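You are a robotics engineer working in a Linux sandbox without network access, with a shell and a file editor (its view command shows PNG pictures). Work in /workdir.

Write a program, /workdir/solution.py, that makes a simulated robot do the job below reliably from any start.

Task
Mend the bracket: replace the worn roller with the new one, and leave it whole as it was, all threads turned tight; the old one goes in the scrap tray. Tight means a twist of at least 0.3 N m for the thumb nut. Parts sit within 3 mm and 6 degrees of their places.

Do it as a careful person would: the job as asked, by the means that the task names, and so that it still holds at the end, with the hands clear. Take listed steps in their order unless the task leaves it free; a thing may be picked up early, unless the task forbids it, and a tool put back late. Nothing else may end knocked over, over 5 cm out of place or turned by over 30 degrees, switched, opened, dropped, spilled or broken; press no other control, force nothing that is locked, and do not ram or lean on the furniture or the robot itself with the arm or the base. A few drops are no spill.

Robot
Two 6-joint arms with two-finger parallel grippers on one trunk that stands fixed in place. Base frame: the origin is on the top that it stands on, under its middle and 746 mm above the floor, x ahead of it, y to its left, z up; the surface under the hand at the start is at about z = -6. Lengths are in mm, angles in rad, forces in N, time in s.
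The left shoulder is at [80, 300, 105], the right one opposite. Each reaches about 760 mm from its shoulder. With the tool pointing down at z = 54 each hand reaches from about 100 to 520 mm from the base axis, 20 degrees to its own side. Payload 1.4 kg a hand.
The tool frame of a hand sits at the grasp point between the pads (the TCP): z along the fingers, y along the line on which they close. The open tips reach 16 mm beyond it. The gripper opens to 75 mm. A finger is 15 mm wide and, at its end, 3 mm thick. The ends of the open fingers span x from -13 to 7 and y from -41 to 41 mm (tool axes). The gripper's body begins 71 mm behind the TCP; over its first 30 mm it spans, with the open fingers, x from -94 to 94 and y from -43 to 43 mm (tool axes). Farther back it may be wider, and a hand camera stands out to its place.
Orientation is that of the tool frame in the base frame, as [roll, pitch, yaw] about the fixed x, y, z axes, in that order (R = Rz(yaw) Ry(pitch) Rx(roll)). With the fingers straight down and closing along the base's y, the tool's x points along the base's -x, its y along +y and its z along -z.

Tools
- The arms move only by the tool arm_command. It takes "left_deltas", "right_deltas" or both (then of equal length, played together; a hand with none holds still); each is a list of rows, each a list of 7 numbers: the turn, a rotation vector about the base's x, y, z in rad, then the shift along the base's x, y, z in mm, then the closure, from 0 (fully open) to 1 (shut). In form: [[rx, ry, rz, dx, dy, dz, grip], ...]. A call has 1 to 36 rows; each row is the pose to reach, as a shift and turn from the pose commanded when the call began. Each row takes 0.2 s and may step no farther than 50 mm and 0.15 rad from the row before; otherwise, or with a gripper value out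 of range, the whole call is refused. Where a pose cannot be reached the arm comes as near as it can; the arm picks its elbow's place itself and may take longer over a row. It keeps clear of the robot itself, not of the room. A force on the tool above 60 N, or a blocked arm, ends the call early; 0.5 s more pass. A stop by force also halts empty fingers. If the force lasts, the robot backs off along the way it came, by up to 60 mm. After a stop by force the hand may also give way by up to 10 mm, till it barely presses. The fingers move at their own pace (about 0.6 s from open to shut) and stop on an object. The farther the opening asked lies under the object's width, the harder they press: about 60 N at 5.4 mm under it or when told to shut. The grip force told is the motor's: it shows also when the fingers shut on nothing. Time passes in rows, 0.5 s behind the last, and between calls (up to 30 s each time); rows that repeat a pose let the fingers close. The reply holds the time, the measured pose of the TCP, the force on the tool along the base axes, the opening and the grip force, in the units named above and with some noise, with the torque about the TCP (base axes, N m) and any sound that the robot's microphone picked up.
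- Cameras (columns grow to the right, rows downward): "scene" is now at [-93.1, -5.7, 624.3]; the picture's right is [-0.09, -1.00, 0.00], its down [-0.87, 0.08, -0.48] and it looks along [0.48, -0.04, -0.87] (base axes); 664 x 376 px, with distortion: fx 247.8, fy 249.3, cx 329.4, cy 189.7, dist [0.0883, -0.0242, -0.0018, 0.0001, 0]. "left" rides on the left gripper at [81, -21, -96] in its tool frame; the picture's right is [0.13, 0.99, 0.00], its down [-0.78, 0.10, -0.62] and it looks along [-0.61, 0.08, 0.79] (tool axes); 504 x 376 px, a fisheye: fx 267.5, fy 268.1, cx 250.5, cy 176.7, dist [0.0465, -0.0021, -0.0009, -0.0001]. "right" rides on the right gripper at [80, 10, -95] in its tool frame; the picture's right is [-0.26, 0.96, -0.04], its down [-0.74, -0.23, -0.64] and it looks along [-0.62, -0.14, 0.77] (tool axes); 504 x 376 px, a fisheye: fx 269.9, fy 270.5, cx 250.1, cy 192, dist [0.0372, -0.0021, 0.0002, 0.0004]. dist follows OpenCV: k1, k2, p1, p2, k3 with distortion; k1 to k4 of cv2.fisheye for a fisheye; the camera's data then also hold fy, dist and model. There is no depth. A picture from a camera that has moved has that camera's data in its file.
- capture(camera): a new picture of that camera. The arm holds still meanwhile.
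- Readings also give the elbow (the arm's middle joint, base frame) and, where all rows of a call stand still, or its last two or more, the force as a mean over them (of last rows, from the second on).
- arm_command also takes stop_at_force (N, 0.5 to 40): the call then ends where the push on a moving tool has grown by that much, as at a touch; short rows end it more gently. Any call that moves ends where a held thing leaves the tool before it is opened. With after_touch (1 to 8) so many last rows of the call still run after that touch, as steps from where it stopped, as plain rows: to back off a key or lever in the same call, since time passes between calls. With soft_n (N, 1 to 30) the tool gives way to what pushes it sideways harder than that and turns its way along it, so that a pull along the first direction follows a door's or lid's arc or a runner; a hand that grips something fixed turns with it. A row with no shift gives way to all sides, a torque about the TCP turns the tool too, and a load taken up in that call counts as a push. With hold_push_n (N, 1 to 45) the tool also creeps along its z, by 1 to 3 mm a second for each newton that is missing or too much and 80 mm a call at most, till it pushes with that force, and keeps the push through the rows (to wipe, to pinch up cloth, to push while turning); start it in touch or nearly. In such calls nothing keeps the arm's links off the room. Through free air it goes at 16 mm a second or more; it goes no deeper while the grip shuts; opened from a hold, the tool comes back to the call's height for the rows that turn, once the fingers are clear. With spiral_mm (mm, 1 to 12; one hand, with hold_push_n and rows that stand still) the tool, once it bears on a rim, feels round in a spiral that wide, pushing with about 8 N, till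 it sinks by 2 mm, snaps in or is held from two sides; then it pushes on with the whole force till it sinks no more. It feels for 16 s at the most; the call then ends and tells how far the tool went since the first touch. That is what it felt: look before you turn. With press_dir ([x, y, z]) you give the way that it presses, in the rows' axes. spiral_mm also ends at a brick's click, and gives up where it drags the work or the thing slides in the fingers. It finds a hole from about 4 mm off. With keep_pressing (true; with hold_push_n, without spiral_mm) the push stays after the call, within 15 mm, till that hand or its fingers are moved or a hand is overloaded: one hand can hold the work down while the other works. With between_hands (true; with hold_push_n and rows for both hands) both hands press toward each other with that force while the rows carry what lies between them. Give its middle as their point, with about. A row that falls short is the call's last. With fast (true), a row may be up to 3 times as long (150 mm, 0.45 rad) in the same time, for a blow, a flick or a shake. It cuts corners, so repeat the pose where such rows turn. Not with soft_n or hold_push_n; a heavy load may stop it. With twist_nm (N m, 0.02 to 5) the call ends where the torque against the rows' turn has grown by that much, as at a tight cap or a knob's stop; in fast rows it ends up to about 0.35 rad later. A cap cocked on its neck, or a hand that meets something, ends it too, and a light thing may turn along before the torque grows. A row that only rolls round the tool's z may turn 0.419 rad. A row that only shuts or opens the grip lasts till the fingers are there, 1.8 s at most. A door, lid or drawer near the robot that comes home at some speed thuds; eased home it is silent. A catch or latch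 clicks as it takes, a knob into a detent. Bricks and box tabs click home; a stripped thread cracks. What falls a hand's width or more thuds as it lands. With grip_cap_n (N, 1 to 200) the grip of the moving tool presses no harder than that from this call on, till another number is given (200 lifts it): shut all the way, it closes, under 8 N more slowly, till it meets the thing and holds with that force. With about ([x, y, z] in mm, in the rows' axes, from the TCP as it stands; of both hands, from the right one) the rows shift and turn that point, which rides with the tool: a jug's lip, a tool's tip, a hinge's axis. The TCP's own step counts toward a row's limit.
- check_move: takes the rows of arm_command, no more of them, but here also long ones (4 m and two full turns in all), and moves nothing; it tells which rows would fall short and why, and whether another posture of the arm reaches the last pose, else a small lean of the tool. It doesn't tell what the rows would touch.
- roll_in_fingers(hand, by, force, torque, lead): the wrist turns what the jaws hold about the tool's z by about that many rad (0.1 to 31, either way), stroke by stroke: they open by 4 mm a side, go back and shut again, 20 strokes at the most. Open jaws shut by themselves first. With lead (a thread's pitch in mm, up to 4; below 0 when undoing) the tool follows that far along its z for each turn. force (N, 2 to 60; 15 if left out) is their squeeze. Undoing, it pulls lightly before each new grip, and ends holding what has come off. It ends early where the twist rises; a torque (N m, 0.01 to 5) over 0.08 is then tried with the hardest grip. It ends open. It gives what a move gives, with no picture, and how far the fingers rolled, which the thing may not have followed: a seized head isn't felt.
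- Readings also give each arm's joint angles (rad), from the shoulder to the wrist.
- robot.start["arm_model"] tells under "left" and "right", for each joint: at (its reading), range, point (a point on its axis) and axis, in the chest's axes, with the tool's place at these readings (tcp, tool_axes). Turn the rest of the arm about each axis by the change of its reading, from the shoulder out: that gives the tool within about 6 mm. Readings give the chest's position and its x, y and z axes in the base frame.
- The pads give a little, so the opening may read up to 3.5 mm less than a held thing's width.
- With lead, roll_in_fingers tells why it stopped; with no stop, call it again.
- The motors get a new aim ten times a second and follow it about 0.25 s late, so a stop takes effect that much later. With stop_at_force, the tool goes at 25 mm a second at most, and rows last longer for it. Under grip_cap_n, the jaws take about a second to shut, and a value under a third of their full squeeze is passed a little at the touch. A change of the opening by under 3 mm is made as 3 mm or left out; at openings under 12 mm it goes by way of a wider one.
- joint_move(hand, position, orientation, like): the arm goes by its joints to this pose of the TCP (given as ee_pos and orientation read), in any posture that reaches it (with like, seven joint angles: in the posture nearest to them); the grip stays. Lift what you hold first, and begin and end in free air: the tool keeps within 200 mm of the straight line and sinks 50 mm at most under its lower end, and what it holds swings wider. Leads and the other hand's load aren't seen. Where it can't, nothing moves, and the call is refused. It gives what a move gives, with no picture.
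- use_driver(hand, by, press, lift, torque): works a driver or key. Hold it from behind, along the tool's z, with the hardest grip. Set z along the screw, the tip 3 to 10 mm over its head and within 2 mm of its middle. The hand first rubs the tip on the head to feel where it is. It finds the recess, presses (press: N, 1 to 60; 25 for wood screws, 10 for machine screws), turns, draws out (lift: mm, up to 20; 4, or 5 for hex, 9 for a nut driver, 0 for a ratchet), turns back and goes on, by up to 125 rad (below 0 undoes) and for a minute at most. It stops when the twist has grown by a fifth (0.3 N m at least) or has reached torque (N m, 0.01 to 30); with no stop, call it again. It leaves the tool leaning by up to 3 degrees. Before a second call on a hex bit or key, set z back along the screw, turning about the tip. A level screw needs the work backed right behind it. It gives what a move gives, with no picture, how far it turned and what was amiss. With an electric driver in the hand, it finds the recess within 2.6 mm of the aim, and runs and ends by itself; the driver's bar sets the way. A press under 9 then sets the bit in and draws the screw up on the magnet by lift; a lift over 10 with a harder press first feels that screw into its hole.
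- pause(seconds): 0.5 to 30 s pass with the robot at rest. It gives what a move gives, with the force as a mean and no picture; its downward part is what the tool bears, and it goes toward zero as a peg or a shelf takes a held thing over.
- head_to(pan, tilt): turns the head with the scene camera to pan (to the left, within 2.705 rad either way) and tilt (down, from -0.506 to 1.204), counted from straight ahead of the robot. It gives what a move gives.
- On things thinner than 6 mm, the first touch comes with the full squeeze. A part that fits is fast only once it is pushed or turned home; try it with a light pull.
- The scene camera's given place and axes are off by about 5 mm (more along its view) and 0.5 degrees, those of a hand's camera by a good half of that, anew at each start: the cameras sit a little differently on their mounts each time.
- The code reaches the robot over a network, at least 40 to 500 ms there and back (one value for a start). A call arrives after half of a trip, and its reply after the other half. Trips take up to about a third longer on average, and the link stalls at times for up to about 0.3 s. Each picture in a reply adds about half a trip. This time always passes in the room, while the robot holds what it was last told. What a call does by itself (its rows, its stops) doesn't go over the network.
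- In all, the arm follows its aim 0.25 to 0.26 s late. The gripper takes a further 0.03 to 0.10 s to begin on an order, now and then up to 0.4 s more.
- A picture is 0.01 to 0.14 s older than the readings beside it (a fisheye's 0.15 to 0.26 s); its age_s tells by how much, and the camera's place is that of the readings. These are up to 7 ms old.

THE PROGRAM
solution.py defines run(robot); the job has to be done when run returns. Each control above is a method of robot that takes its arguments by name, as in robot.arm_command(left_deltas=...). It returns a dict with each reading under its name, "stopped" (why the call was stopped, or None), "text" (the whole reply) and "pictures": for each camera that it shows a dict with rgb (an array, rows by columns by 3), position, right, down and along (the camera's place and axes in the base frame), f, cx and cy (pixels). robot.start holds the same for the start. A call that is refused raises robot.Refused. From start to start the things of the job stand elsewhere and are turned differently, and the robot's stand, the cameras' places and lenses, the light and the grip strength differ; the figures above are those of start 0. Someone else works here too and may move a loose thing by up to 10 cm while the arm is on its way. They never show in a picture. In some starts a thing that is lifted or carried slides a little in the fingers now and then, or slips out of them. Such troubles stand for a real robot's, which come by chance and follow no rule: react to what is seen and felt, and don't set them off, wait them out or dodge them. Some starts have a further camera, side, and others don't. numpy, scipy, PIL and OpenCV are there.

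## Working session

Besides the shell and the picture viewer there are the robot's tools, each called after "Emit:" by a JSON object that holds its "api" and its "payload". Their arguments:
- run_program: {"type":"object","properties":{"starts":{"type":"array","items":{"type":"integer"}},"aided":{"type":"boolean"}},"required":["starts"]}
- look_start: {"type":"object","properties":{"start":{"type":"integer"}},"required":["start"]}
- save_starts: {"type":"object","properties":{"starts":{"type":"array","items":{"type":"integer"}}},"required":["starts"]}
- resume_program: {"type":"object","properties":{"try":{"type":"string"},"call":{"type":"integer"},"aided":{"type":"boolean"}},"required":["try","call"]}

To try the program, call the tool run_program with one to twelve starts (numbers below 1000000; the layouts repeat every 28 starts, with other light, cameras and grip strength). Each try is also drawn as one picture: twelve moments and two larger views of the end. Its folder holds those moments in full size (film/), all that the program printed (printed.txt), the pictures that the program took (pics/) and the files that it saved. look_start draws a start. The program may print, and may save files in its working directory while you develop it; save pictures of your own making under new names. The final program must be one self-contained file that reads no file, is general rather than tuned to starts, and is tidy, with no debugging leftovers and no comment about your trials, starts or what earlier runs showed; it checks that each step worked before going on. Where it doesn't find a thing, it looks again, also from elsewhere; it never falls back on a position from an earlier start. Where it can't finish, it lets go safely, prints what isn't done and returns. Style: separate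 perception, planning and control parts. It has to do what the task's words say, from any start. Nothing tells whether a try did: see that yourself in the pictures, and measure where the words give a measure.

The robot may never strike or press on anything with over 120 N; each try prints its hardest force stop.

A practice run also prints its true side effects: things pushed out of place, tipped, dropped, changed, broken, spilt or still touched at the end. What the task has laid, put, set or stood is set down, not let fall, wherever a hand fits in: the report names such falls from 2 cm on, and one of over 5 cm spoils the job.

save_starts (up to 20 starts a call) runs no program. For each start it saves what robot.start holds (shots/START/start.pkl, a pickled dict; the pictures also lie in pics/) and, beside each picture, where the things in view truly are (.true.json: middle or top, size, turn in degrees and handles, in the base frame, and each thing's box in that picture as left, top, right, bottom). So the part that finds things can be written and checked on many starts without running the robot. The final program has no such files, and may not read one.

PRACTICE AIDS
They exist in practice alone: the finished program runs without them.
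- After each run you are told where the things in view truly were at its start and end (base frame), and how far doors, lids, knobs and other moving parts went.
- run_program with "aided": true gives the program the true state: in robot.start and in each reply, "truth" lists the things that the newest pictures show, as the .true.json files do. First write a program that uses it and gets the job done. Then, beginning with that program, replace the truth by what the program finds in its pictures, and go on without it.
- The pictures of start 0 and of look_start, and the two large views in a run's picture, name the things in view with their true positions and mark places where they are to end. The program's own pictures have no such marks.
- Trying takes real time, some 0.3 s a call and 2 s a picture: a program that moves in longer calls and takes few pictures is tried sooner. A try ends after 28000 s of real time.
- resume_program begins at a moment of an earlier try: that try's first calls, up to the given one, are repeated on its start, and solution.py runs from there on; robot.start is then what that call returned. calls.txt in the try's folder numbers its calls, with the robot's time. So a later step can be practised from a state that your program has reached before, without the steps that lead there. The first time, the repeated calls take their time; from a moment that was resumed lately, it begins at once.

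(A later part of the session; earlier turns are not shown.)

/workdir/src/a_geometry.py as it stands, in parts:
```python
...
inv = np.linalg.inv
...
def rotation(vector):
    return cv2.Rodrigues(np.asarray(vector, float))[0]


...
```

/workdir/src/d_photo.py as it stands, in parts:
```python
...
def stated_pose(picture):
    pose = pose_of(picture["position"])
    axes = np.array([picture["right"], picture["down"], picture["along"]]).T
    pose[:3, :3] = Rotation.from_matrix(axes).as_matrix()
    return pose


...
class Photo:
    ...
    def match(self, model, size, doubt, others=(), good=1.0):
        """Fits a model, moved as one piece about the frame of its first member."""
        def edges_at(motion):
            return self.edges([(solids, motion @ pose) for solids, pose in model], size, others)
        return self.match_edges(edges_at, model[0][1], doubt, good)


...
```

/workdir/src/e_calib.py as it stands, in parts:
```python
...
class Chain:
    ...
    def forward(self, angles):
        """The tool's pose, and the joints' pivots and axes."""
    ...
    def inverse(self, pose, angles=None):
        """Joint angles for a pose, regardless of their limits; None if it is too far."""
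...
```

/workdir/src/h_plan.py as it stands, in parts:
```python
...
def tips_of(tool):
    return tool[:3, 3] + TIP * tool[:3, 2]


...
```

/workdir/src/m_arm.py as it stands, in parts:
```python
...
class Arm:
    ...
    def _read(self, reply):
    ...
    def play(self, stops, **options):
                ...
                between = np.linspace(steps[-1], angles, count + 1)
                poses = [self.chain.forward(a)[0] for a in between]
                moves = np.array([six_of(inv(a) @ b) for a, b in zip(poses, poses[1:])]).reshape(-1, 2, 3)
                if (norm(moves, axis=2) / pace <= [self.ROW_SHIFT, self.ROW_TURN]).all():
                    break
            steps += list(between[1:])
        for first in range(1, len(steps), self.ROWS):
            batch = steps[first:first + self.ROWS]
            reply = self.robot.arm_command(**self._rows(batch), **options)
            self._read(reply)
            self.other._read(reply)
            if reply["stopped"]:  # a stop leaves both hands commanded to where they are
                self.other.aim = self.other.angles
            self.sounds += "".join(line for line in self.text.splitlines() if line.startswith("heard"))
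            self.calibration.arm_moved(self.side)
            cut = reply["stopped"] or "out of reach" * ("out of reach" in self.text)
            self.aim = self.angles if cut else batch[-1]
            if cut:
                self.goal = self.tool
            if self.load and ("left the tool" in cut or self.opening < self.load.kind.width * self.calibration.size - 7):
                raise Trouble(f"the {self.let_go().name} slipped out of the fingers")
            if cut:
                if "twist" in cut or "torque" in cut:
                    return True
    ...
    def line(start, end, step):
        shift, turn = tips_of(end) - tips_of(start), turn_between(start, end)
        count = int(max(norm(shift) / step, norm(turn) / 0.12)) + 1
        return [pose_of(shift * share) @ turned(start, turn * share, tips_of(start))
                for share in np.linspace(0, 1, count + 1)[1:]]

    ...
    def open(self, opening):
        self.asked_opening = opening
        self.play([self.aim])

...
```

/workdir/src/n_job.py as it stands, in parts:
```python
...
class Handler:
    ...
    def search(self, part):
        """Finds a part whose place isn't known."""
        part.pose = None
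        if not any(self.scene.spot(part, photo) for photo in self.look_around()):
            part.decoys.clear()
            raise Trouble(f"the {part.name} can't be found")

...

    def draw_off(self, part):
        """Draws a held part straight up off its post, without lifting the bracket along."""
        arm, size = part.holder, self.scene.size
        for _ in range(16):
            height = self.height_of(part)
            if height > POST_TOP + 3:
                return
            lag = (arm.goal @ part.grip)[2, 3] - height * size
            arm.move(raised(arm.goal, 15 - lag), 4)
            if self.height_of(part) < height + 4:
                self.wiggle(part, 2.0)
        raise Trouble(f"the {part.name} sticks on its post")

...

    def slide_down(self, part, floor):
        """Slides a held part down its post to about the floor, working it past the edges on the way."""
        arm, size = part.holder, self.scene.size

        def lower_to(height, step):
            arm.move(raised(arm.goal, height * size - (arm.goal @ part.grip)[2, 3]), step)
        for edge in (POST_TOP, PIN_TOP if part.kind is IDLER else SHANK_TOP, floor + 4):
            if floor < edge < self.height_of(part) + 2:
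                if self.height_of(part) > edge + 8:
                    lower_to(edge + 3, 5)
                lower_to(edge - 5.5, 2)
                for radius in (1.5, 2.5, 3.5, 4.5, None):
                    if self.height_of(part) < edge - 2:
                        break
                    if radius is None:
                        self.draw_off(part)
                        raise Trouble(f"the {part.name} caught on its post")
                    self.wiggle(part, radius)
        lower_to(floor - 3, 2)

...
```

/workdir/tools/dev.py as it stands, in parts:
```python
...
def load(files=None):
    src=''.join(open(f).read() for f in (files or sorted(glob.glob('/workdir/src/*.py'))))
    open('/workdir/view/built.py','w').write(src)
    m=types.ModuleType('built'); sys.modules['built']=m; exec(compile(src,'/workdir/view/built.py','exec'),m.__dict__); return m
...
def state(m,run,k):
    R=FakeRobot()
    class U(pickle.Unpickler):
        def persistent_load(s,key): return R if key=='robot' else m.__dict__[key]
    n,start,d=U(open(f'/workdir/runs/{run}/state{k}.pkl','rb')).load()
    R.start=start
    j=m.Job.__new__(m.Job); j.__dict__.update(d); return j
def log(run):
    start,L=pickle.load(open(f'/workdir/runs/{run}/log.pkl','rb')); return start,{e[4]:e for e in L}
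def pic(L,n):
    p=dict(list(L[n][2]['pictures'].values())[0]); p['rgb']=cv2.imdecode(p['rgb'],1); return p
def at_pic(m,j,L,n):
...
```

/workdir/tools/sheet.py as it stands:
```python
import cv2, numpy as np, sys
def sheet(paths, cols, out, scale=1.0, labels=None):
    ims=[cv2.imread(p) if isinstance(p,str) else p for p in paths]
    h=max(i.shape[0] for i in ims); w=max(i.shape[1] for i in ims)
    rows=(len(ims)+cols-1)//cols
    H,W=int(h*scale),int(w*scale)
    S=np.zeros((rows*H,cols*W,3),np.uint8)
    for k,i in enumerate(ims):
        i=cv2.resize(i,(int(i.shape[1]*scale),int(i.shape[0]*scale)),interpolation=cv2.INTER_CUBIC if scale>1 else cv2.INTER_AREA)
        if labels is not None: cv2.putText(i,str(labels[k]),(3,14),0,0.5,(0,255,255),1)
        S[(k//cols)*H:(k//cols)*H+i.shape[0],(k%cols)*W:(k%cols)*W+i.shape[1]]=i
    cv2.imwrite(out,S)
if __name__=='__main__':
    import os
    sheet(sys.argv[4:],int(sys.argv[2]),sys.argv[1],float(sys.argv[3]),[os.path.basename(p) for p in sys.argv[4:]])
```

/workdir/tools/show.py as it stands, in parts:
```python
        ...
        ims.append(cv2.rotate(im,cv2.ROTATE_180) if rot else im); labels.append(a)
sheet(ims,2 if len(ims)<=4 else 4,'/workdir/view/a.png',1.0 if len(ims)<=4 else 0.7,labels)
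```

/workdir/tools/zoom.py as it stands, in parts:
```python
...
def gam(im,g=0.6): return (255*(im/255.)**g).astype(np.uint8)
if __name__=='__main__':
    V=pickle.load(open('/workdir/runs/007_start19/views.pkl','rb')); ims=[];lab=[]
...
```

```bash
cd /workdir && cat > tools/fits.py <<'E'
"""fits.py run... : per fitting, the xy at line-up, where it caught and the xy once down"""
import sys,re,numpy as np
only=[a for a in sys.argv[1:] if not a[0].isdigit()]
for run in [a for a in sys.argv[1:] if a[0].isdigit()]:
    out='';last=None
    for l in open(f'/workdir/runs/{run}/trace.txt'):
        if l.startswith('== step'):
            if 'fit' in out and (not only or any(o in out[:30] for o in only)): print(out)
            out=run[9:]+' '+' '.join(l.split(' call')[0].split()[2:]).replace('the ','')+':'; size=float(l.split('size ')[1].split()[0]); continue
        m=re.search(r'play \[(\S+)\].* F \[([^]]*)\].* o ([\d.]+) part \[([^]]*)\]',l)
        if m:
            p=np.array(m[4].split(),float)[:3]; p[0]-=95*np.sign(p[0])
            if 'line_up' in m[1]: last=(p,m[3])
            elif 'slide_down' in m[1] and 'draw_off' not in m[1]:
                if last is not None: out+=f" \n     o{last[1]} @({last[0][0]:.1f},{last[0][1]:.1f},{last[0][2]:.0f})"; last=None
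                out+=f" {'w' if 'wiggle' in m[1] else ''}({p[0]:.1f},{p[1]:.1f},{p[2]:.0f})"
E
python tools/fits.py 016_start30 016_start49 016_start50 016_start48 016_start37 | cut -c1-230
```

```text
30 9 fit new roller: 
     o51.0 @(-0.4,0.0,113) (-1.3,0.7,106) (0.2,0.8,75) (-0.4,0.8,65) (-0.4,1.0,34) (0.1,1.3,25) (0.1,0.2,24)
30 10 fit retaining ring: 
     o24.0 @(-0.8,0.3,112) (-0.1,0.2,104) (-0.2,0.7,71) (-0.8,0.8,62) (-0.6,1.1,56) (-0.3,1.3,48) (-0.4,1.2,47)
30 11 fit spacer: 
     o18.5 @(-0.4,-0.6,112) (-1.1,0.5,104) (-1.7,0.9,70) (-2.5,0.8,68) w(-2.2,0.9,68) w(-2.0,1.1,68) w(-1.5,1.4,68) w(-0.5,-0.0,62) (-0.8,0.3,56) (-1.2,0.0,56)
30 12 fit axle brace: 
     o27.2 @(-0.2,0.2,113) (-0.8,-1.0,104) (0.0,-1.1,79) (0.3,-0.9,70) (0.6,-0.7,70)
30 13 fit idler arm: 
     o23.0 @(-0.2,0.0,112) (0.0,0.6,105) (0.0,0.9,92) (0.3,0.8,84) (0.9,0.9,79) (0.6,0.4,79)
30 14 fit bush: 
     o19.2 @(-0.1,-0.4,112) (-0.6,0.5,104) (-0.1,-0.4,94) (-0.8,1.2,86) (-0.4,1.3,86)
30 15 fit bush: 
     o18.2 @(0.2,-0.4,112) (-0.2,-0.8,108) w(0.5,-0.4,108) w(-0.4,-1.2,108) w(-0.1,-1.1,108) w(0.0,-0.9,108) 
     o18.2 @(-0.1,-0.1,113) (-0.5,0.9,108) w(-0.8,0.3,104) (-0.3,0.7,96) (-1.3,-0.1,87) (-1.4,0.2,86)
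30 16 fit thumb nut: 
     o27.8 @(-0.5,1.0,112) (-0.3,1.8,108) w(-0.2,1.6,108) w(-0.4,0.3,105) (-0.4,0.3,103) (-0.4,0.4,102)
30 17 fit thumb nut: 
     o27.5 @(-0.3,0.2,112) (0.6,0.8,109) w(0.2,0.4,109) w(-0.2,0.1,108) w(-0.2,-0.0,108) w(0.7,-0.3,109) 
     o27.5 @(0.4,-0.2,112) (0.9,-0.7,109) w(0.9,-0.8,109) w(1.0,-0.7,109) w(1.8,-0.2,109) w(3.0,-0.4,109) 
     o27.5 @(0.5,-0.2,112) (-0.8,0.7,108) w(-0.7,-0.6,104) (-1.5,-0.4,103) (-1.2,-0.3,103)
49 9 fit new roller: 
     o51.7 @(-0.7,0.5,112) (2.1,-0.3,106) (2.7,-1.4,71) (3.0,-0.9,69) w(2.9,-1.1,69) w(2.4,-1.8,69) w(2.4,-1.2,69) w(2.3,-1.5,69) 
     o51.7 @(-0.9,-0.1,110) (-0.3,-0.2,106) (3.5,-3.3,70) (3.3,-2.9,69) w(3.2,-2.8,69) w(3.1,-2.8,69) w(3.0,-2.8,69) w(2.6,-3.1,69) 
     o51.7 @(1.1,-0.1,110) (0.9,-0.5,103) (2.1,-1.1,70) (1.9,-1.3,68) w(2.1,-1.1,68) w(1.8,-1.4,68) w(1.5,-1.5,69) w(1.4,-1.4,69) 
     o51.7 @(-1.4,0.5,113) (0.1,0.4,106) (1.4,-1.3,71) (0.6,-1.3,68) w(1.6,-0.4,64) (1.6,-0.9,32) (1.8,-0.9,24) (1.7,-1.1,24)
49 10 fit retaining ring: 
     o25.7 @(0.0,-0.3,111) (1.3,-0.2,101) (1.6,-0.6,68) (1.5,-0.4,67) w(1.5,-0.3,67) w(1.3,-0.4,67) w(0.5,-0.1,68) w(0.1,-0.9,67) 
     o25.6 @(0.3,0.2,111) (0.1,0.6,101) (0.3,0.4,68) (-0.4,0.3,61) (0.3,0.5,55) (-0.2,0.8,48) (-0.3,0.5,48)
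49 11 fit spacer: 
     o18.6 @(0.4,-0.0,112) (1.0,0.4,103) (-0.1,0.2,69) (0.1,1.0,63) (0.3,-0.2,56) (0.1,0.1,56)
49 12 fit axle brace: 
     o27.7 @(-0.1,0.2,112) (0.7,0.1,105) (0.1,1.3,80) (0.8,1.2,72) w(1.1,0.9,72) w(1.1,0.6,71) w(0.8,0.1,71) (0.5,0.1,71)
49 13 fit idler arm: 
     o23.5 @(0.3,0.6,111) (0.1,-0.3,102) (0.6,0.3,88) (0.9,0.6,79) (0.8,0.7,79)
49 14 fit bush: 
     o18.1 @(-0.9,0.5,113) (-1.4,0.8,107) (-0.4,0.6,100) (-1.0,1.4,89) w(-0.9,1.1,86) (0.0,2.1,85)
49 15 fit bush: 
     o18.7 @(-0.1,0.2,112) (-0.8,0.1,107) w(-1.0,1.1,105) (-0.6,1.0,94) (-0.6,0.7,86) (-0.6,0.8,86)
49 16 fit thumb nut: 
     o28.3 @(0.3,0.3,112) (0.3,-0.0,108) w(-0.1,-1.0,108) w(1.0,-0.1,108) w(0.8,-0.1,108) w(1.2,-0.5,108) 
     o28.3 @(0.2,-0.5,112) (0.3,0.4,103) (-0.5,0.3,102)
49 17 fit thumb nut: 
     o28.0 @(-0.3,0.4,112) (-1.1,-0.1,101) (-0.9,1.0,102)
50 9 fit new roller: 
     o54.1 @(-0.2,0.2,112) (-0.2,-0.1,103) (0.1,-0.4,72) (0.1,0.4,64) (0.4,0.8,34) (-0.3,0.9,26) w(0.3,0.4,24) (0.1,0.8,24)
50 10 fit retaining ring: 
     o25.5 @(-0.3,0.3,112) (0.0,-0.0,103) (0.0,0.0,70) (0.0,0.6,68) w(-0.1,0.5,68) w(-0.5,0.7,68) w(0.0,0.5,68) w(-0.3,0.5,68) 
     o25.5 @(0.3,0.0,112) (0.0,-0.3,103) (-0.3,0.7,72) (-0.1,0.5,68) w(-0.4,0.4,67) w(-0.2,0.4,67) w(-0.3,0.4,67) w(-0.5,0.4,67) 
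     o25.5 @(-0.1,-0.0,113) (-0.4,0.5,105) (0.4,1.1,73) (-0.2,1.9,64) (0.1,2.1,58) (0.3,2.0,51) w(0.4,1.8,48) (0.5,2.0,48)
50 11 fit spacer: 
     o20.8 @(0.0,0.1,112) (0.3,-0.4,103) (0.3,-0.4,71) (0.2,-0.9,69) w(0.3,-0.9,68) w(-0.2,-1.1,69) w(0.1,-0.9,68) w(0.0,-0.9,68) 
     o20.8 @(0.2,-0.2,112) (0.3,1.0,105) (0.9,0.9,71) (0.9,1.1,63) (0.6,1.3,57) (0.4,1.4,56)
50 12 fit axle brace: 
     o29.1 @(-0.1,0.3,112) (-0.1,1.2,104) (0.5,1.4,78) (0.4,1.4,70) (-0.4,1.7,70)
50 13 fit idler arm: 
     o25.0 @(0.8,0.9,113) (0.5,0.4,109) w(0.6,1.2,109) w(1.2,1.9,109) w(1.7,3.4,109) w(-1.4,1.0,104) (-1.2,0.4,91) (-1.3,0.6,84) (-0.8,0.9,82) w(-0.2,1.4,81) (-0.4,1.4,81)
50 14 fit bush: 
     o18.2 @(-0.2,-0.1,113) (0.2,0.3,108) w(0.0,0.3,108) w(-0.1,0.4,108) w(-0.3,-0.1,108) w(-1.3,0.6,108) 
     o18.2 @(0.2,0.3,112) (0.4,1.1,103) (0.9,0.9,92) (0.9,1.3,86) (0.6,1.5,86)
50 15 fit bush: 
     o19.0 @(0.1,0.2,112) (-0.1,-0.4,107) w(-0.4,-0.6,107) w(-0.2,-0.7,108) w(-0.7,-0.9,107) w(-1.3,-1.0,107) 
     o19.0 @(0.8,0.9,112) (0.5,-0.4,107) w(0.1,-0.7,107) w(0.2,-0.7,107) w(0.2,-0.8,107) w(-0.2,-0.8,107) 
     o19.0 @(0.1,0.5,112) (0.2,1.3,106) (-0.4,0.4,98) (-0.1,0.2,85) (0.0,0.5,85)
50 16 fit thumb nut: 
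     o27.8 @(0.3,0.1,112) (0.7,1.3,109) w(0.5,1.4,109) w(0.5,1.3,109) w(0.6,1.4,109) w(0.6,1.3,109) 
     o27.8 @(-0.2,0.0,112) (0.7,1.3,109) w(0.2,1.4,109) w(0.9,1.2,109) w(0.1,1.5,109) w(0.2,1.4,110) 
     o27.8 @(-0.2,-0.4,112) (-0.2,-0.4,104) (-0.4,-0.3,104)
50 17 fit thumb nut: 
     o28.1 @(0.2,0.6,112) (-0.3,0.5,104) (-1.0,0.7,104)
48 9 fit new roller: 
     o50.3 @(-0.2,0.5,114) (-0.5,0.5,104) (-0.2,0.3,71) (-0.2,0.3,62) (-0.2,0.4,32) (0.0,0.3,24) (0.5,0.6,24)
48 10 fit retaining ring: 
     o24.1 @(0.4,0.1,112) (0.3,0.4,104) (0.3,0.3,71) (-0.4,1.4,64) (-0.5,1.5,57) (-0.1,1.7,48) (-0.5,1.4,48)
48 11 fit spacer: 
     o19.6 @(-0.2,-0.5,112) (-0.6,-0.0,103) (0.0,0.6,70) (0.2,0.9,63) (-0.3,1.3,58) (-0.6,0.3,56)
48 12 fit axle brace: 
     o27.4 @(0.0,-0.4,111) (0.9,0.8,108) w(0.9,-0.1,104) (0.6,0.5,76) (0.1,0.5,73) w(0.1,0.5,72) w(0.6,0.8,72) w(0.7,0.5,71) (0.7,0.2,71)
48 13 fit idler arm: 
     o23.2 @(1.3,0.3,114) (0.9,-0.5,103) (1.2,0.2,89) (1.6,-0.1,81) (1.5,-0.1,79) (1.4,-0.2,79)
48 14 fit bush: 
     o18.2 @(-0.2,-0.2,111) (0.5,-1.1,102) (0.5,-0.5,93) (0.4,-0.8,86) (0.5,-0.8,86)
48 15 fit bush: 
     o17.8 @(0.4,-0.8,112) (-0.3,-0.5,108) w(0.6,1.6,109) w(0.6,1.1,109) w(0.7,1.4,108) w(1.1,2.0,109) 
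     o17.8 @(0.5,1.0,109) (0.2,0.3,106) (0.3,0.4,106) (-0.7,-0.3,105) w(-0.6,0.1,105) w(-0.7,0.2,105) w(-0.5,0.7,105) w(-0.3,0.9,105) 
     o17.8 @(-0.3,0.7,116) (-1.1,0.6,110) w(-1.3,0.4,108) w(0.0,1.3,106) (-0.5,1.0,104) (-0.5,0.8,103) w(-0.3,0.9,103) w(-0.3,0.9,103) w(-0.8,0.1,103) w(-0.2,1.2,103) 
     o17.6 @(0.2,-0.1,110) (0.2,-0.1,108) w(0.4,0.3,108) w(-0.1,0.6,108) w(0.6,1.7,108) w(-0.9,0.9,108)
37 9 fit new roller: 
     o55.1 @(0.3,-0.2,112) (0.2,-0.6,101) (0.2,-0.7,67) (0.2,-0.7,58) (-0.1,-0.4,30) (-0.4,-1.0,24) (-0.3,-0.8,24)
37 10 fit retaining ring: 
     o26.1 @(-0.6,-0.6,112) (-1.0,-0.7,102) (-0.8,-1.2,68) (-0.1,-0.3,67) w(-0.4,0.1,66) w(0.3,0.4,60) (0.4,-0.3,56) (0.5,0.3,48) (1.0,1.0,48)
37 11 fit spacer: 
     o20.9 @(0.1,0.7,113) (-0.5,0.1,102) (-0.3,-0.1,68) (-0.2,-0.2,59) (0.2,0.1,56) (0.6,0.4,56)
37 12 fit axle brace:
```

```bash
cd /workdir && cat src/e_calib.py
```

```text
# ======================================================================================
# Perception: where the hands truly are
# ======================================================================================

JOINTS = [0, 1, 3, 4, 5, 6]  # the readings list a fixed joint among the six that move
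TABLE_UNDER_BASE = 4.0


class Chain:
    """The kinematics of one arm as its motors tell them."""

    def __init__(self, start, side):
        model, chest = start["arm_model"][side], np.array(start["chest position"])
        self.rest = np.array(model["at"])[JOINTS]
        self.limits = np.array(model["range"])[JOINTS]
        self.pivots = np.array(model["point"])[JOINTS] + chest
        axes = np.array(model["axis"])[JOINTS]
        self.axes = axes / norm(axes, axis=1, keepdims=True)
        self.rest_tool = pose_of(np.array(model["tcp"]) + chest)
        self.rest_tool[:3, :3] = Rotation.from_matrix(np.array(model["tool_axes"]).T).as_matrix()
        self.foot = self.pivots[0] * [1, 1, 0]

    def forward(self, angles):
        """The tool's pose, and the joints' pivots and axes."""
        motion, pivots, axes = np.eye(4), [], []
        for pivot, axis, turn in zip(self.pivots, self.axes, angles - self.rest):
            pivots.append(motion[:3, :3] @ pivot + motion[:3, 3])
            axes.append(motion[:3, :3] @ axis)
            step = pose_of(turn=axis * turn)
            step[:3, 3] = pivot - step[:3, :3] @ pivot
            motion = motion @ step
        return motion @ self.rest_tool, np.array(pivots), np.array(axes)

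    def inverse(self, pose, angles=None):
        """Joint angles for a pose, regardless of their limits; None if it is too far."""
        if angles is None:
            swing = bearing(pose[:3, 3] - self.foot)
            heading = bearing(np.cross(pose[:3, 1], UP))
            angles = self.rest.copy()
            angles[[0, 5]] = np.array([swing, wrap(heading - swing)]) * np.sign(self.axes[[0, 5], 2])
        for _ in range(40):
            tool, pivots, axes = self.forward(angles)
            turn = cv2.Rodrigues(pose[:3, :3] @ tool[:3, :3].T)[0][:, 0]
            miss = np.r_[pose[:3, 3] - tool[:3, 3], 200 * turn]
            if norm(miss) < 0.01:
                return angles
            slopes = np.hstack([np.cross(axes, tool[:3, 3] - pivots), 200 * axes])
            step = np.linalg.solve(slopes @ slopes.T + 10 * np.eye(6), slopes @ miss)
            angles = angles + step * min(1, 0.4 / np.abs(step).max())
        return None

    def slack(self, angles):
        """How far the nearest joint is from its limit."""
        return np.minimum(angles - self.limits[:, 0], self.limits[:, 1] - angles).min()

    def loads(self, angles):
        """The torque of the arm's own weight on each joint, roughly, in N m."""
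        tool, pivots, axes = self.forward(angles)
        centres = np.array([pivots[0], (pivots[1] + pivots[2]) / 2, (pivots[2] + pivots[3]) / 2,
                            pivots[3], pivots[4], pivots[5] + 40 * tool[:3, 2]])
        weights = np.triu(np.tile([0, 12.0, 9.0, 5.0, 4.0, 8.0], (6, 1))) / 1000
        levers = weights @ centres - weights.sum(1)[:, None] * pivots
        return levers[:, 0] * axes[:, 1] - levers[:, 1] * axes[:, 0]


class Calibration:
    """A Kalman filter over each arm's errors, the size of the things and the bracket's place.

    An arm errs by its joints' zeros, their sag under load, the seat of its base, the seat of its
    camera, and the play in its joints, which is new after each move.
    """

    ARM_DOUBT = dict(zero=[0.01, 0.015, 0.015, 0.04, 0.04, 0.04], sag=[1e-5, 0.001, 0.002, 0.003, 0.003, 1e-5],
                     base=[7, 7, 6, 0.015, 0.015, 0.015], mount=[0.15] * 3 + [0.001] * 3,
                     play=[0.002, 0.0008, 0.001, 0.001, 0.0012, 0.002])
    USUAL_SAG = [0, 0.0006, 0.0015, 0.011, 0.005, 0]

    def __init__(self, start):
        self.chains = {side: Chain(start, side) for side in ("left", "right")}
        self.mounts = {}
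        doubts = {(side, name): sigmas for side in self.chains for name, sigmas in self.ARM_DOUBT.items()}
        doubts.update(size=[0.04], bracket=[8, 8, 0.04])
        ends = np.cumsum([len(sigmas) for sigmas in doubts.values()])
        self.slots = {key: np.arange(end - len(doubts[key]), end) for key, end in zip(doubts, ends)}
        self.state = np.zeros(ends[-1])
        self.doubt = spread(*np.concatenate(list(doubts.values())))
        self.state[self.slots["size"]] = 0.96
        for side in self.chains:
            self.state[self.slots[side, "sag"]] = self.USUAL_SAG
            self.state[self.slots[side, "base"][2]] = TABLE_UNDER_BASE

    @property
    def size(self):
        return self.state[self.slots["size"][0]]

    @property
    def bracket(self):
        return flat_pose(*self.state[self.slots["bracket"]])

    def reset(self, key, values, sigmas):
        slot = self.slots[key]
        self.state[slot] = values
        self.doubt[slot] = self.doubt[:, slot] = 0
        self.doubt[slot, slot] = np.square(sigmas)

    def place_bracket(self, pose):
        self.reset("bracket", [*pose[:2, 3], yaw_of(pose)], [8, 8, 0.04])

    def loosen(self, key, sigmas):
        self.doubt[self.slots[key], self.slots[key]] += np.square(sigmas)

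    def arm_moved(self, side):
        self.reset((side, "play"), 0, self.ARM_DOUBT["play"])

    def _errors(self, side, angles, state):
        zero, sag, play = (state[self.slots[side, name]] for name in ("zero", "sag", "play"))
        return zero + play + sag * self.chains[side].loads(angles)

    def tool(self, side, angles, state=None):
        """The tool's true pose at these joint readings."""
        state = self.state if state is None else state
        bent = angles + self._errors(side, angles, state)
        return nudge(state[self.slots[side, "base"]]) @ self.chains[side].forward(bent)[0]

    def camera(self, side, angles, state=None):
        state = self.state if state is None else state
        return self.tool(side, angles, state) @ nudge(state[self.slots[side, "mount"]]) @ self.mounts[side]

    def angles_for(self, side, tool, near=None):
        """The joint readings at which the tool truly has this pose; None if it is too far."""
        bent = self.chains[side].inverse(inv(nudge(self.state[self.slots[side, "base"]])) @ tool, near)
        if bent is None:
            return None
        angles = bent - self._errors(side, bent, self.state)
        return bent - self._errors(side, angles, self.state)

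    def sensitivity(self, side, angles, frame=None):
        """How a frame (by default the bracket's) seems to move in the hand's camera with the state."""
        def seen(state):
            pose = flat_pose(*state[self.slots["bracket"]]) if frame is None else frame
            pose = inv(self.camera(side, angles, state)) @ pose
            pose[:3, 3] *= self.size / state[self.slots["size"][0]]
            return pose
        back = inv(seen(self.state))
        change = jacobian(lambda state: back @ seen(state), self.state)
        return change[[0, 1, 2, 2, 0, 1], [3, 3, 3, 1, 2, 0]]

    def learn(self, sensitivity, match):
        """Takes in a match of the bracket."""
        shared = self.doubt @ sensitivity.T
        gain = shared @ inv(np.eye(6) + match.information @ sensitivity @ shared)
        self.state = self.state + gain @ match.pull
        self.doubt = self.doubt - gain @ match.information @ shared.T
        self.doubt = (self.doubt + self.doubt.T) / 2
```

```bash
cd /workdir && cat > tools/fric.py <<'E'
from dev import *
from scipy.spatial.transform import Rotation as Ro
import re
m=load()
def series(run,side):
    j=state(m,run,0); start,L=log(run); arm=[a for a in j.arms if a.side==side][0]; ch=arm.chain
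    tags={}
    for l in open(f'/workdir/runs/{run}/trace.txt'):
        k=re.match(r' (\d+) play \[(\S+)\]',l)
        if k: tags[int(k[1])]=k[2]+('+' if ' part ' in l else '')
    arm._read(start); aim=arm.angles; out=[]
    for n in sorted(L):
        name,kw,r=L[n][:3]
        if name=='arm_command':
            before=arm.angles; arm._read(r)
            if side+'_deltas' in kw:
                o=ch.forward(aim)[0]; qs=[aim]
                for row in kw[side+'_deltas']:
                    P=np.eye(4); P[:3,:3]=m.rotation(row[:3])@o[:3,:3]; P[:3,3]=o[:3,3]+row[3:6]
                    q=ch.inverse(P,qs[-1]); qs.append(q if q is not None else qs[-1])
                aim=qs[-1]; out.append(dict(n=n,tag=tags.get(n,''),qs=np.array(qs),before=before,after=arm.angles,F=arm.force,t=r['time'],later=None))
            if r['stopped'] or 'out of reach' in r['text']: aim=arm.angles
        elif name=='capture' and kw['camera']==side and out:
            p=r['pictures'][side]; q=ch.inverse(m.stated_pose(p)@m.inv(arm.stated_mount),arm.angles)
            if out[-1]['n']==n-1: out[-1]['later']=q
            arm.angles=q
    return arm,out
if __name__=='__main__':
    import matplotlib; matplotlib.use('Agg'); import matplotlib.pyplot as plt
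    fig,ax=plt.subplots(3,6,figsize=(16,8))
    for r,run in enumerate(['016_start48','016_start49','016_start30']):
        arm,S=series(run,'right')
        for s in S:
            t=s['tag']
            c='b' if t.startswith('travel') else 'r' if t.startswith('settle') and ('line_up' in t) else 'g' if t.startswith('move<line_up') or t.startswith('move<pick_up') else None
            if c:
                for k in range(6): ax[r,k].plot(np.clip((s['qs'][-1]-s['before'])[k]*1e3,-40,40),np.clip((s['qs'][-1]-s['after'])[k]*1e3,-30,30),c+'.',ms=3)
        d=np.array([m.tips_of(arm.chain.forward(s['later'])[0])-m.tips_of(arm.chain.forward(s['after'])[0]) for s in S if s['later'] is not None and 'line_up' in s['tag']]); print(run,'creep till picture',np.abs(d).mean(0),np.abs(d).max(0))
    for a in ax.ravel(): a.grid()
    plt.tight_layout(); plt.savefig('/workdir/view/a.png',dpi=90)
E
cd tools && python fric.py
```

```text
Traceback (most recent call last):
  File "/workdir/tools/fric.py", line 29, in <module>
    import matplotlib; matplotlib.use('Agg'); import matplotlib.pyplot as plt
    ^^^^^^^^^^^^^^^^^
ModuleNotFoundError: No module named 'matplotlib'
```

```bash
cd /workdir && cat > tools/plot.py <<'E'
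import cv2,numpy as np
def plot(sets,xl,yl,w=230,h=230,title=''):
    im=np.full((h,w,3),255,np.uint8)
    f=lambda x,y:(int((x-xl[0])/(xl[1]-xl[0])*(w-1)),int((yl[1]-y)/(yl[1]-yl[0])*(h-1)))
    cv2.line(im,f(xl[0],0),f(xl[1],0),(200,200,200)); cv2.line(im,f(0,yl[0]),f(0,yl[1]),(200,200,200)); cv2.rectangle(im,(0,0),(w-1,h-1),(0,0,0))
    for pts,c in sets:
        for x,y in pts: cv2.circle(im,f(np.clip(x,*xl),np.clip(y,*yl)),1,c,-1)
    cv2.putText(im,f'{title} x{xl[1]:g} y{yl[1]:g}',(4,12),0,0.4,(0,0,0)); return im
E
python - <<'E'
s=open('/workdir/tools/fric.py').read()
s=s[:s.index("if __name__")]+'''if __name__=='__main__':
    from plot import plot
    rows=[]
    for r,run in enumerate(['016_start48','016_start49','016_start30']):
        arm,S=series(run,'right'); row=[]
        G=[([s for s in S if f(s['tag'])],c) for f,c in ((lambda t:t.startswith('travel'),(255,0,0)),(lambda t:t.startswith('settle<line_up'),(0,0,255)),(lambda t:t.startswith(('move<line_up','move<reach')),(0,160,0)))]
        for k in range(6): row.append(plot([([((s['qs'][-1]-s['before'])[k]*1e3,(s['qs'][-1]-s['after'])[k]*1e3) for s in g],c) for g,c in G],(-40,40),(-25,25),title=f'j{k}'))
        rows.append(np.hstack(row))
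        d=np.array([m.tips_of(arm.chain.forward(s['later'])[0])-m.tips_of(arm.chain.forward(s['after'])[0]) for s in S if s['later'] is not None and 'line_up' in s['tag']]); print(run,'creep till picture',np.abs(d).mean(0),np.abs(d).max(0))
    cv2.imwrite('/workdir/view/a.png',np.vstack(rows))
'''
open('/workdir/tools/fric.py','w').write(s)
E
cd tools && python fric.py
```

```text
016_start48 creep till picture [0.24 0.2  0.22] [0.63 0.63 1.24]
016_start49 creep till picture [0.29 0.44 0.23] [1.19 1.48 1.04]
016_start30 creep till picture [0.22 0.22 0.17] [0.97 0.51 0.36]
```

View /workdir/view/a.png

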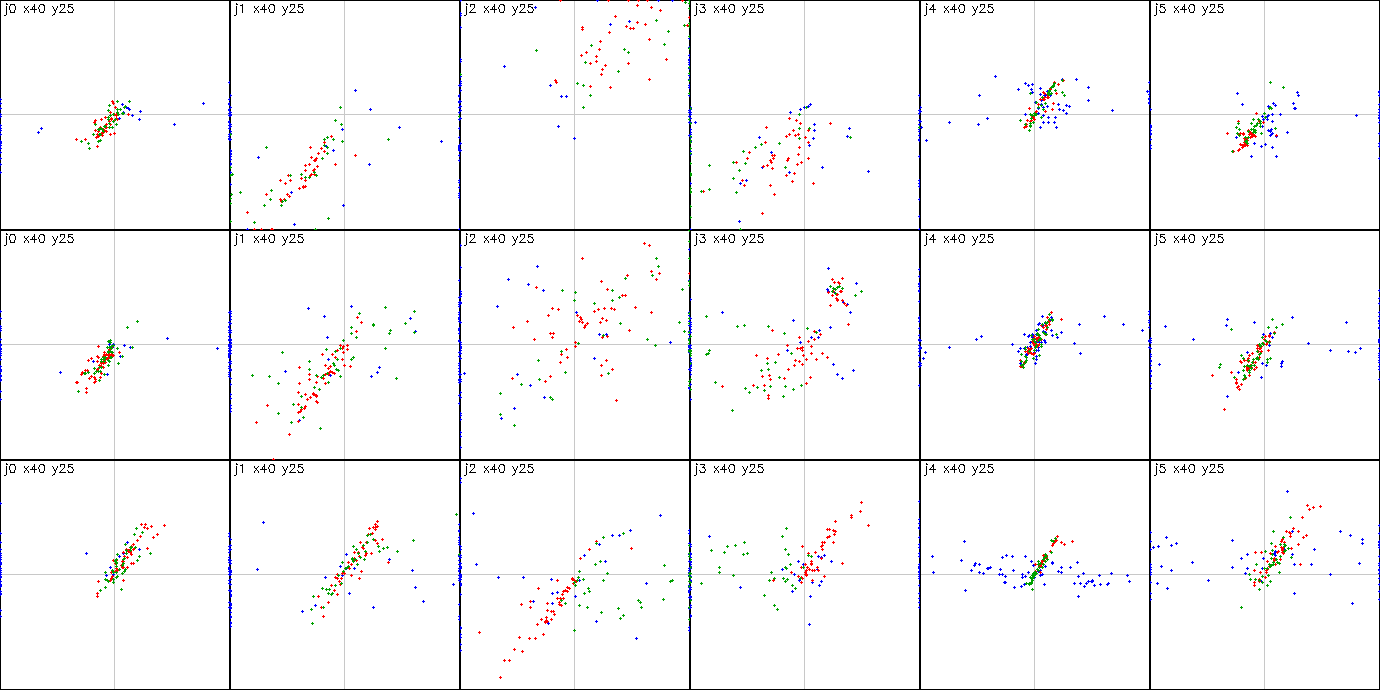

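```bash
cd /workdir/tools && python - <<'E'
s=open('fric.py').read()
s=s.replace("aim=arm.angles; out=[]","aim=arm.angles; out=[]; P=ch.forward(aim)[0]").replace("o=ch.forward(aim)[0]; qs","o=P; qs").replace("r['text']: aim=arm.angles","r['text']: aim=arm.angles; P=ch.forward(aim)[0]")
open('fric.py','w').write(s)
E
python - <<'E'
from fric import *
arm,S=series('016_start48','right')
for s in S:
    if 743<=s['n']<=770 or 782<=s['n']<=788:
        T=lambda q:m.tips_of(arm.chain.forward(q)[0])
        print(s['n'],s['tag'][:14].ljust(14),len(s['qs'])-1,'dcmd',((s['qs'][-1]-s['qs'][0])*1e3).round().astype(int)[:5],'moved',((s['after']-s['before'])*1e3).round().astype(int)[:5],'err',((s['qs'][-1]-s['after'])*1e3).round().astype(int)[:5],'tip err',(T(s['qs'][-1])-T(s['after'])).round(1),s['F'])
E
```

```text
743 move<pick_up<f 3 dcmd [  0 -31 -64  95   0] moved [  0 -28 -56  86   1] err [-4 -8 -1  3  0] tip err [-0.  -1.   1.7] [0.3 0.2 0.5]
744 travel<hover<l 22 dcmd [  648  1016 -1605   571   -71] moved [  644  1023 -1629   588   -73] err [  0 -15  23 -13   1] tip err [-0.8 -1.   0.6] [0.2 0.9 0.2]
746 move<line_up<p 2 dcmd [ -2 -23  66 -45  -3] moved [ -3 -22  69 -47  -6] err [  1 -15  19 -11   4] tip err [-0.7 -1.2  1.8] [0.6 0.8 1.1]
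748 move<line_up<p 2 dcmd [ -3  -3  15 -11  -1] moved [ -2  -3  16 -11   0] err [ -1 -16  20 -12   5] tip err [-0.3 -1.6  1.9] [2.  1.1 1.2]
749 settle<line_up 1 dcmd [-1 -2  2  3  1] moved [ 1 -2  4 -1  5] err [ -2 -16  18  -8   1] tip err [-0.6 -2.1  2.1] [1.3 1.5 0.2]
750 settle<line_up 1 dcmd [-1 -1 -3  4  0] moved [ 0 -2  2 -1  0] err [ -3 -15  13  -2   1] tip err [-0.9 -2.6  2.8] [0.6 1.4 0.6]
751 settle<line_up 1 dcmd [-1 -2  0  2  0] moved [ 0 -6  8 -1  0] err [ -3 -10   6   1   1] tip err [-0.3 -2.4  2.9] [1.3 0.  0.1]
752 settle<line_up 1 dcmd [ 0  3 -6  3  0] moved [ 0  3 -6  5  0] err [ -4 -10   6  -1   1] tip err [ 0.3 -2.2  2.9] [-0.9 -0.5 -1.5]
753 settle<line_up 1 dcmd [ 0  3 -6  2  0] moved [0 0 0 1 0] err [-4 -7  1  0  0] tip err [ 0.9 -2.1  2.7] [-0.8  0.8 -1.3]
754 move<lower_to< 4 dcmd [  0 -11  50 -40   0] moved [  1  -9  32 -28   0] err [ -5  -8  19 -11   0] tip err [ 0.4 -2.7 -1.2] [1.4 1.1 2. ]
755 wiggle<slide_d 17 dcmd [0 0 0 0 0] moved [-4 -3  1 -3 -1] err [-1 -6 18 -8  1] tip err [-1.2 -1.3 -2.2] [0.1 0.1 0.6]
756 wiggle<slide_d 17 dcmd [0 0 0 0 0] moved [ 1 -2  3 -1  0] err [-1 -4 15 -7  1] tip err [-0.8 -1.4 -2.2] [-0.7 -0.9 -0.9]
757 wiggle<slide_d 17 dcmd [0 0 0 0 0] moved [ 0  0  3 -3  2] err [-2 -4 12 -4 -1] tip err [-1.  -1.3 -1.5] [0.3 0.5 0. ]
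758 wiggle<slide_d 17 dcmd [0 0 0 0 0] moved [-1 -2  1 -2  2] err [-1 -2 10 -2 -3] tip err [-1.4 -0.8 -1.9] [1.6 0.4 1.1]
759 move<draw_off< 5 dcmd [   0   33 -136  103    0] moved [   0   31 -127  100    0] err [-1 -1  2  1 -3] tip err [-0.5 -0.6 -0.3] [-2.4 -1.3 -0.4]
760 travel<hover<l 4 dcmd [ 4  4  0 -4  3] moved [  3  20 -17   7  -2] err [  0 -16  18 -10   2] tip err [-0.8 -0.8  2.5] [ 1.6  1.5 -0.1]
762 move<line_up<p 2 dcmd [   2   88 -130   97   -1] moved [   3   69 -115   88   -2] err [0 4 0 1 3] tip err [-0.1 -0.6 -1.8] [2.6 1.1 1.3]
764 move<line_up<p 1 dcmd [  1  15 -19  17   2] moved [  1  21 -27  21   1] err [ 0 -1  5 -1  4] tip err [-0.1 -1.3 -0.8] [-3.7 -2.8 -2.3]
765 settle<line_up 1 dcmd [-3  9  0  1  2] moved [ 0 13 -7  9  4] err [-2 -4 12 -9  2] tip err [ 1.  -1.6 -1.1] [-2.6 -2.4 -1.9]
766 settle<line_up 1 dcmd [-1  2 -2  0  0] moved [-3 -1  1 -2 -1] err [-1 -1 10 -7  3] tip err [ 0.7 -1.1 -1.7] [-0.5 -0.3  0.6]
767 settle<line_up 1 dcmd [1 2 0 0 0] moved [ 0  0 -1  1  0] err [ 0  0 10 -7  3] tip err [ 0.6 -0.8 -2.4] [-1.1 -0.9 -1. ]
768 settle<line_up 1 dcmd [1 2 0 0 0] moved [  1   8 -12   4   0] err [ -1  -6  21 -11   3] tip err [-0.2 -1.4 -2.3] [-0.8 -0.4 -0.4]
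769 settle<line_up 1 dcmd [ 0 -1  2  2  0] moved [ -3  -4  20 -11  -2] err [ 2 -3  3  2  5] tip err [-0.8 -0.6  0.4] [1.7 0.6 0.5]
770 move<lower_to< 4 dcmd [  0 -22  72 -51   0] moved [  2 -27  61 -41   1] err [ 0  2 15 -8  3] tip err [-0.2 -1.  -4.4] [0.3 0.7 2.7]
782 move<line_up<p 2 dcmd [  2 -73 139 -99   6] moved [   2  -71  154 -109    5] err [  2 -16  22 -13   5] tip err [-0.6 -0.6  1.5] [2.4 1.5 1. ]
783 settle<line_up 1 dcmd [ -1   4 -17  12   3] moved [  1   0 -17  11   3] err [  0 -13  23 -12   5] tip err [-0.6 -1.6 -0.2] [-1.2 -1.7 -0.1]
784 settle<line_up 1 dcmd [-1 -6 13 -7  0] moved [-4 -4 11 -6  0] err [  3 -15  24 -13   4] tip err [-1.3 -0.6  0.5] [2.7 2.5 2.7]
785 settle<line_up 1 dcmd [ 2 -1 -1  1  0] moved [ 5 -1  7 -3  1] err [  0 -14  16  -8   4] tip err [-0.3 -1.4  2.2] [ 0.2 -0.1 -0.7]
786 settle<line_up 1 dcmd [ -2   5 -14   9   0] moved [-2  2 -7  7  0] err [  0 -12   9  -6   3] tip err [ 0.1 -0.8  2.9] [-3.4 -2.3 -2.3]
787 settle<line_up 1 dcmd [  0   6 -13   8   0] moved [ -1   0 -16   9  -1] err [ 1 -6 12 -7  4] tip err [-0.1 -0.6 -0.2] [-0.6  0.1 -0.2]
788 move<lower_to< 4 dcmd [  0  68 -88  65   0] moved [  2  61 -85  60   1] err [ 0  1 10 -2  3] tip err [-0.5 -1.5 -2.7] [1.7 2.  1.9]
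```

```bash
cd /workdir && cat tools/show.py; python tools/show.py 016_start48 736 745:1 761:1 779:1 745:0f; cd tools; python - <<'E'
from fric import *
start,L=log('016_start48')
P=np.array([[n,*L[n][2]['left_ee_pos']] for n in sorted(L) if 740<n<790 and 'left_ee_pos' in L[n][2]])
print(P[::4])
E
```

```text
"show.py run n[:k][f] ... : picture n with the k-th match's points; f = full frame"
import sys; sys.path.insert(0,'/workdir/tools')
from dev import *
m=load(); ims=[]; labels=[]
for a in sys.argv[1:]:
    if '_start' in a: start,L=log(a); V=pickle.load(open(f'/workdir/runs/{a}/views.pkl','rb')); continue
    full=a.endswith('f'); n,_,k=a.rstrip('f').partition(':'); n=int(n); vs=[v for v in V if v['n']==n]
    if not vs: ims.append(draw(m.Photo(pic(L,n),np.eye(4)),z=1,rot=L[n][1]['camera'] in('left','right'))); labels.append(a); continue
    v=vs[int(k or 0)]; ph=m.Photo(pic(L,n),v['camera']); rot=ph.lens.fisheye
    if full or not len(v['pts']): ims.append(draw(ph,v['pts'],z=1,rot=rot)); labels.append(a); continue
    ph.rgb=255*(ph.rgb/255)**0.7
    u=ph.pixels(v['pts']); c=(u.min(0)+u.max(0))/2; z=float(np.clip(min(420/(np.ptp(u[:,0])+1),310/(np.ptp(u[:,1])+1)),1,6))
    for pts in (None,v['pts']):
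        im=draw(ph,pts,z=z,rot=False); im=cv2.getRectSubPix(im,(504,376),tuple(map(float,c*z)))
        ims.append(cv2.rotate(im,cv2.ROTATE_180) if rot else im); labels.append(a)
sheet(ims,2 if len(ims)<=4 else 4,'/workdir/view/a.png',1.0 if len(ims)<=4 else 0.7,labels)
[[741.  289.8 294.3 182.1]
 [746.  289.8 294.3 182.1]
 [751.  289.8 294.3 182.1]
 [755.  289.8 294.3 182.1]
 [759.  289.8 294.3 182.1]
 [765.  289.8 294.3 182.1]
 [769.  289.8 294.3 182.1]
 [773.  289.8 294.3 182.1]
 [777.  289.8 294.3 182.1]
 [783.  289.8 294.3 182.1]
 [787.  289.8 294.3 182.1]]
```

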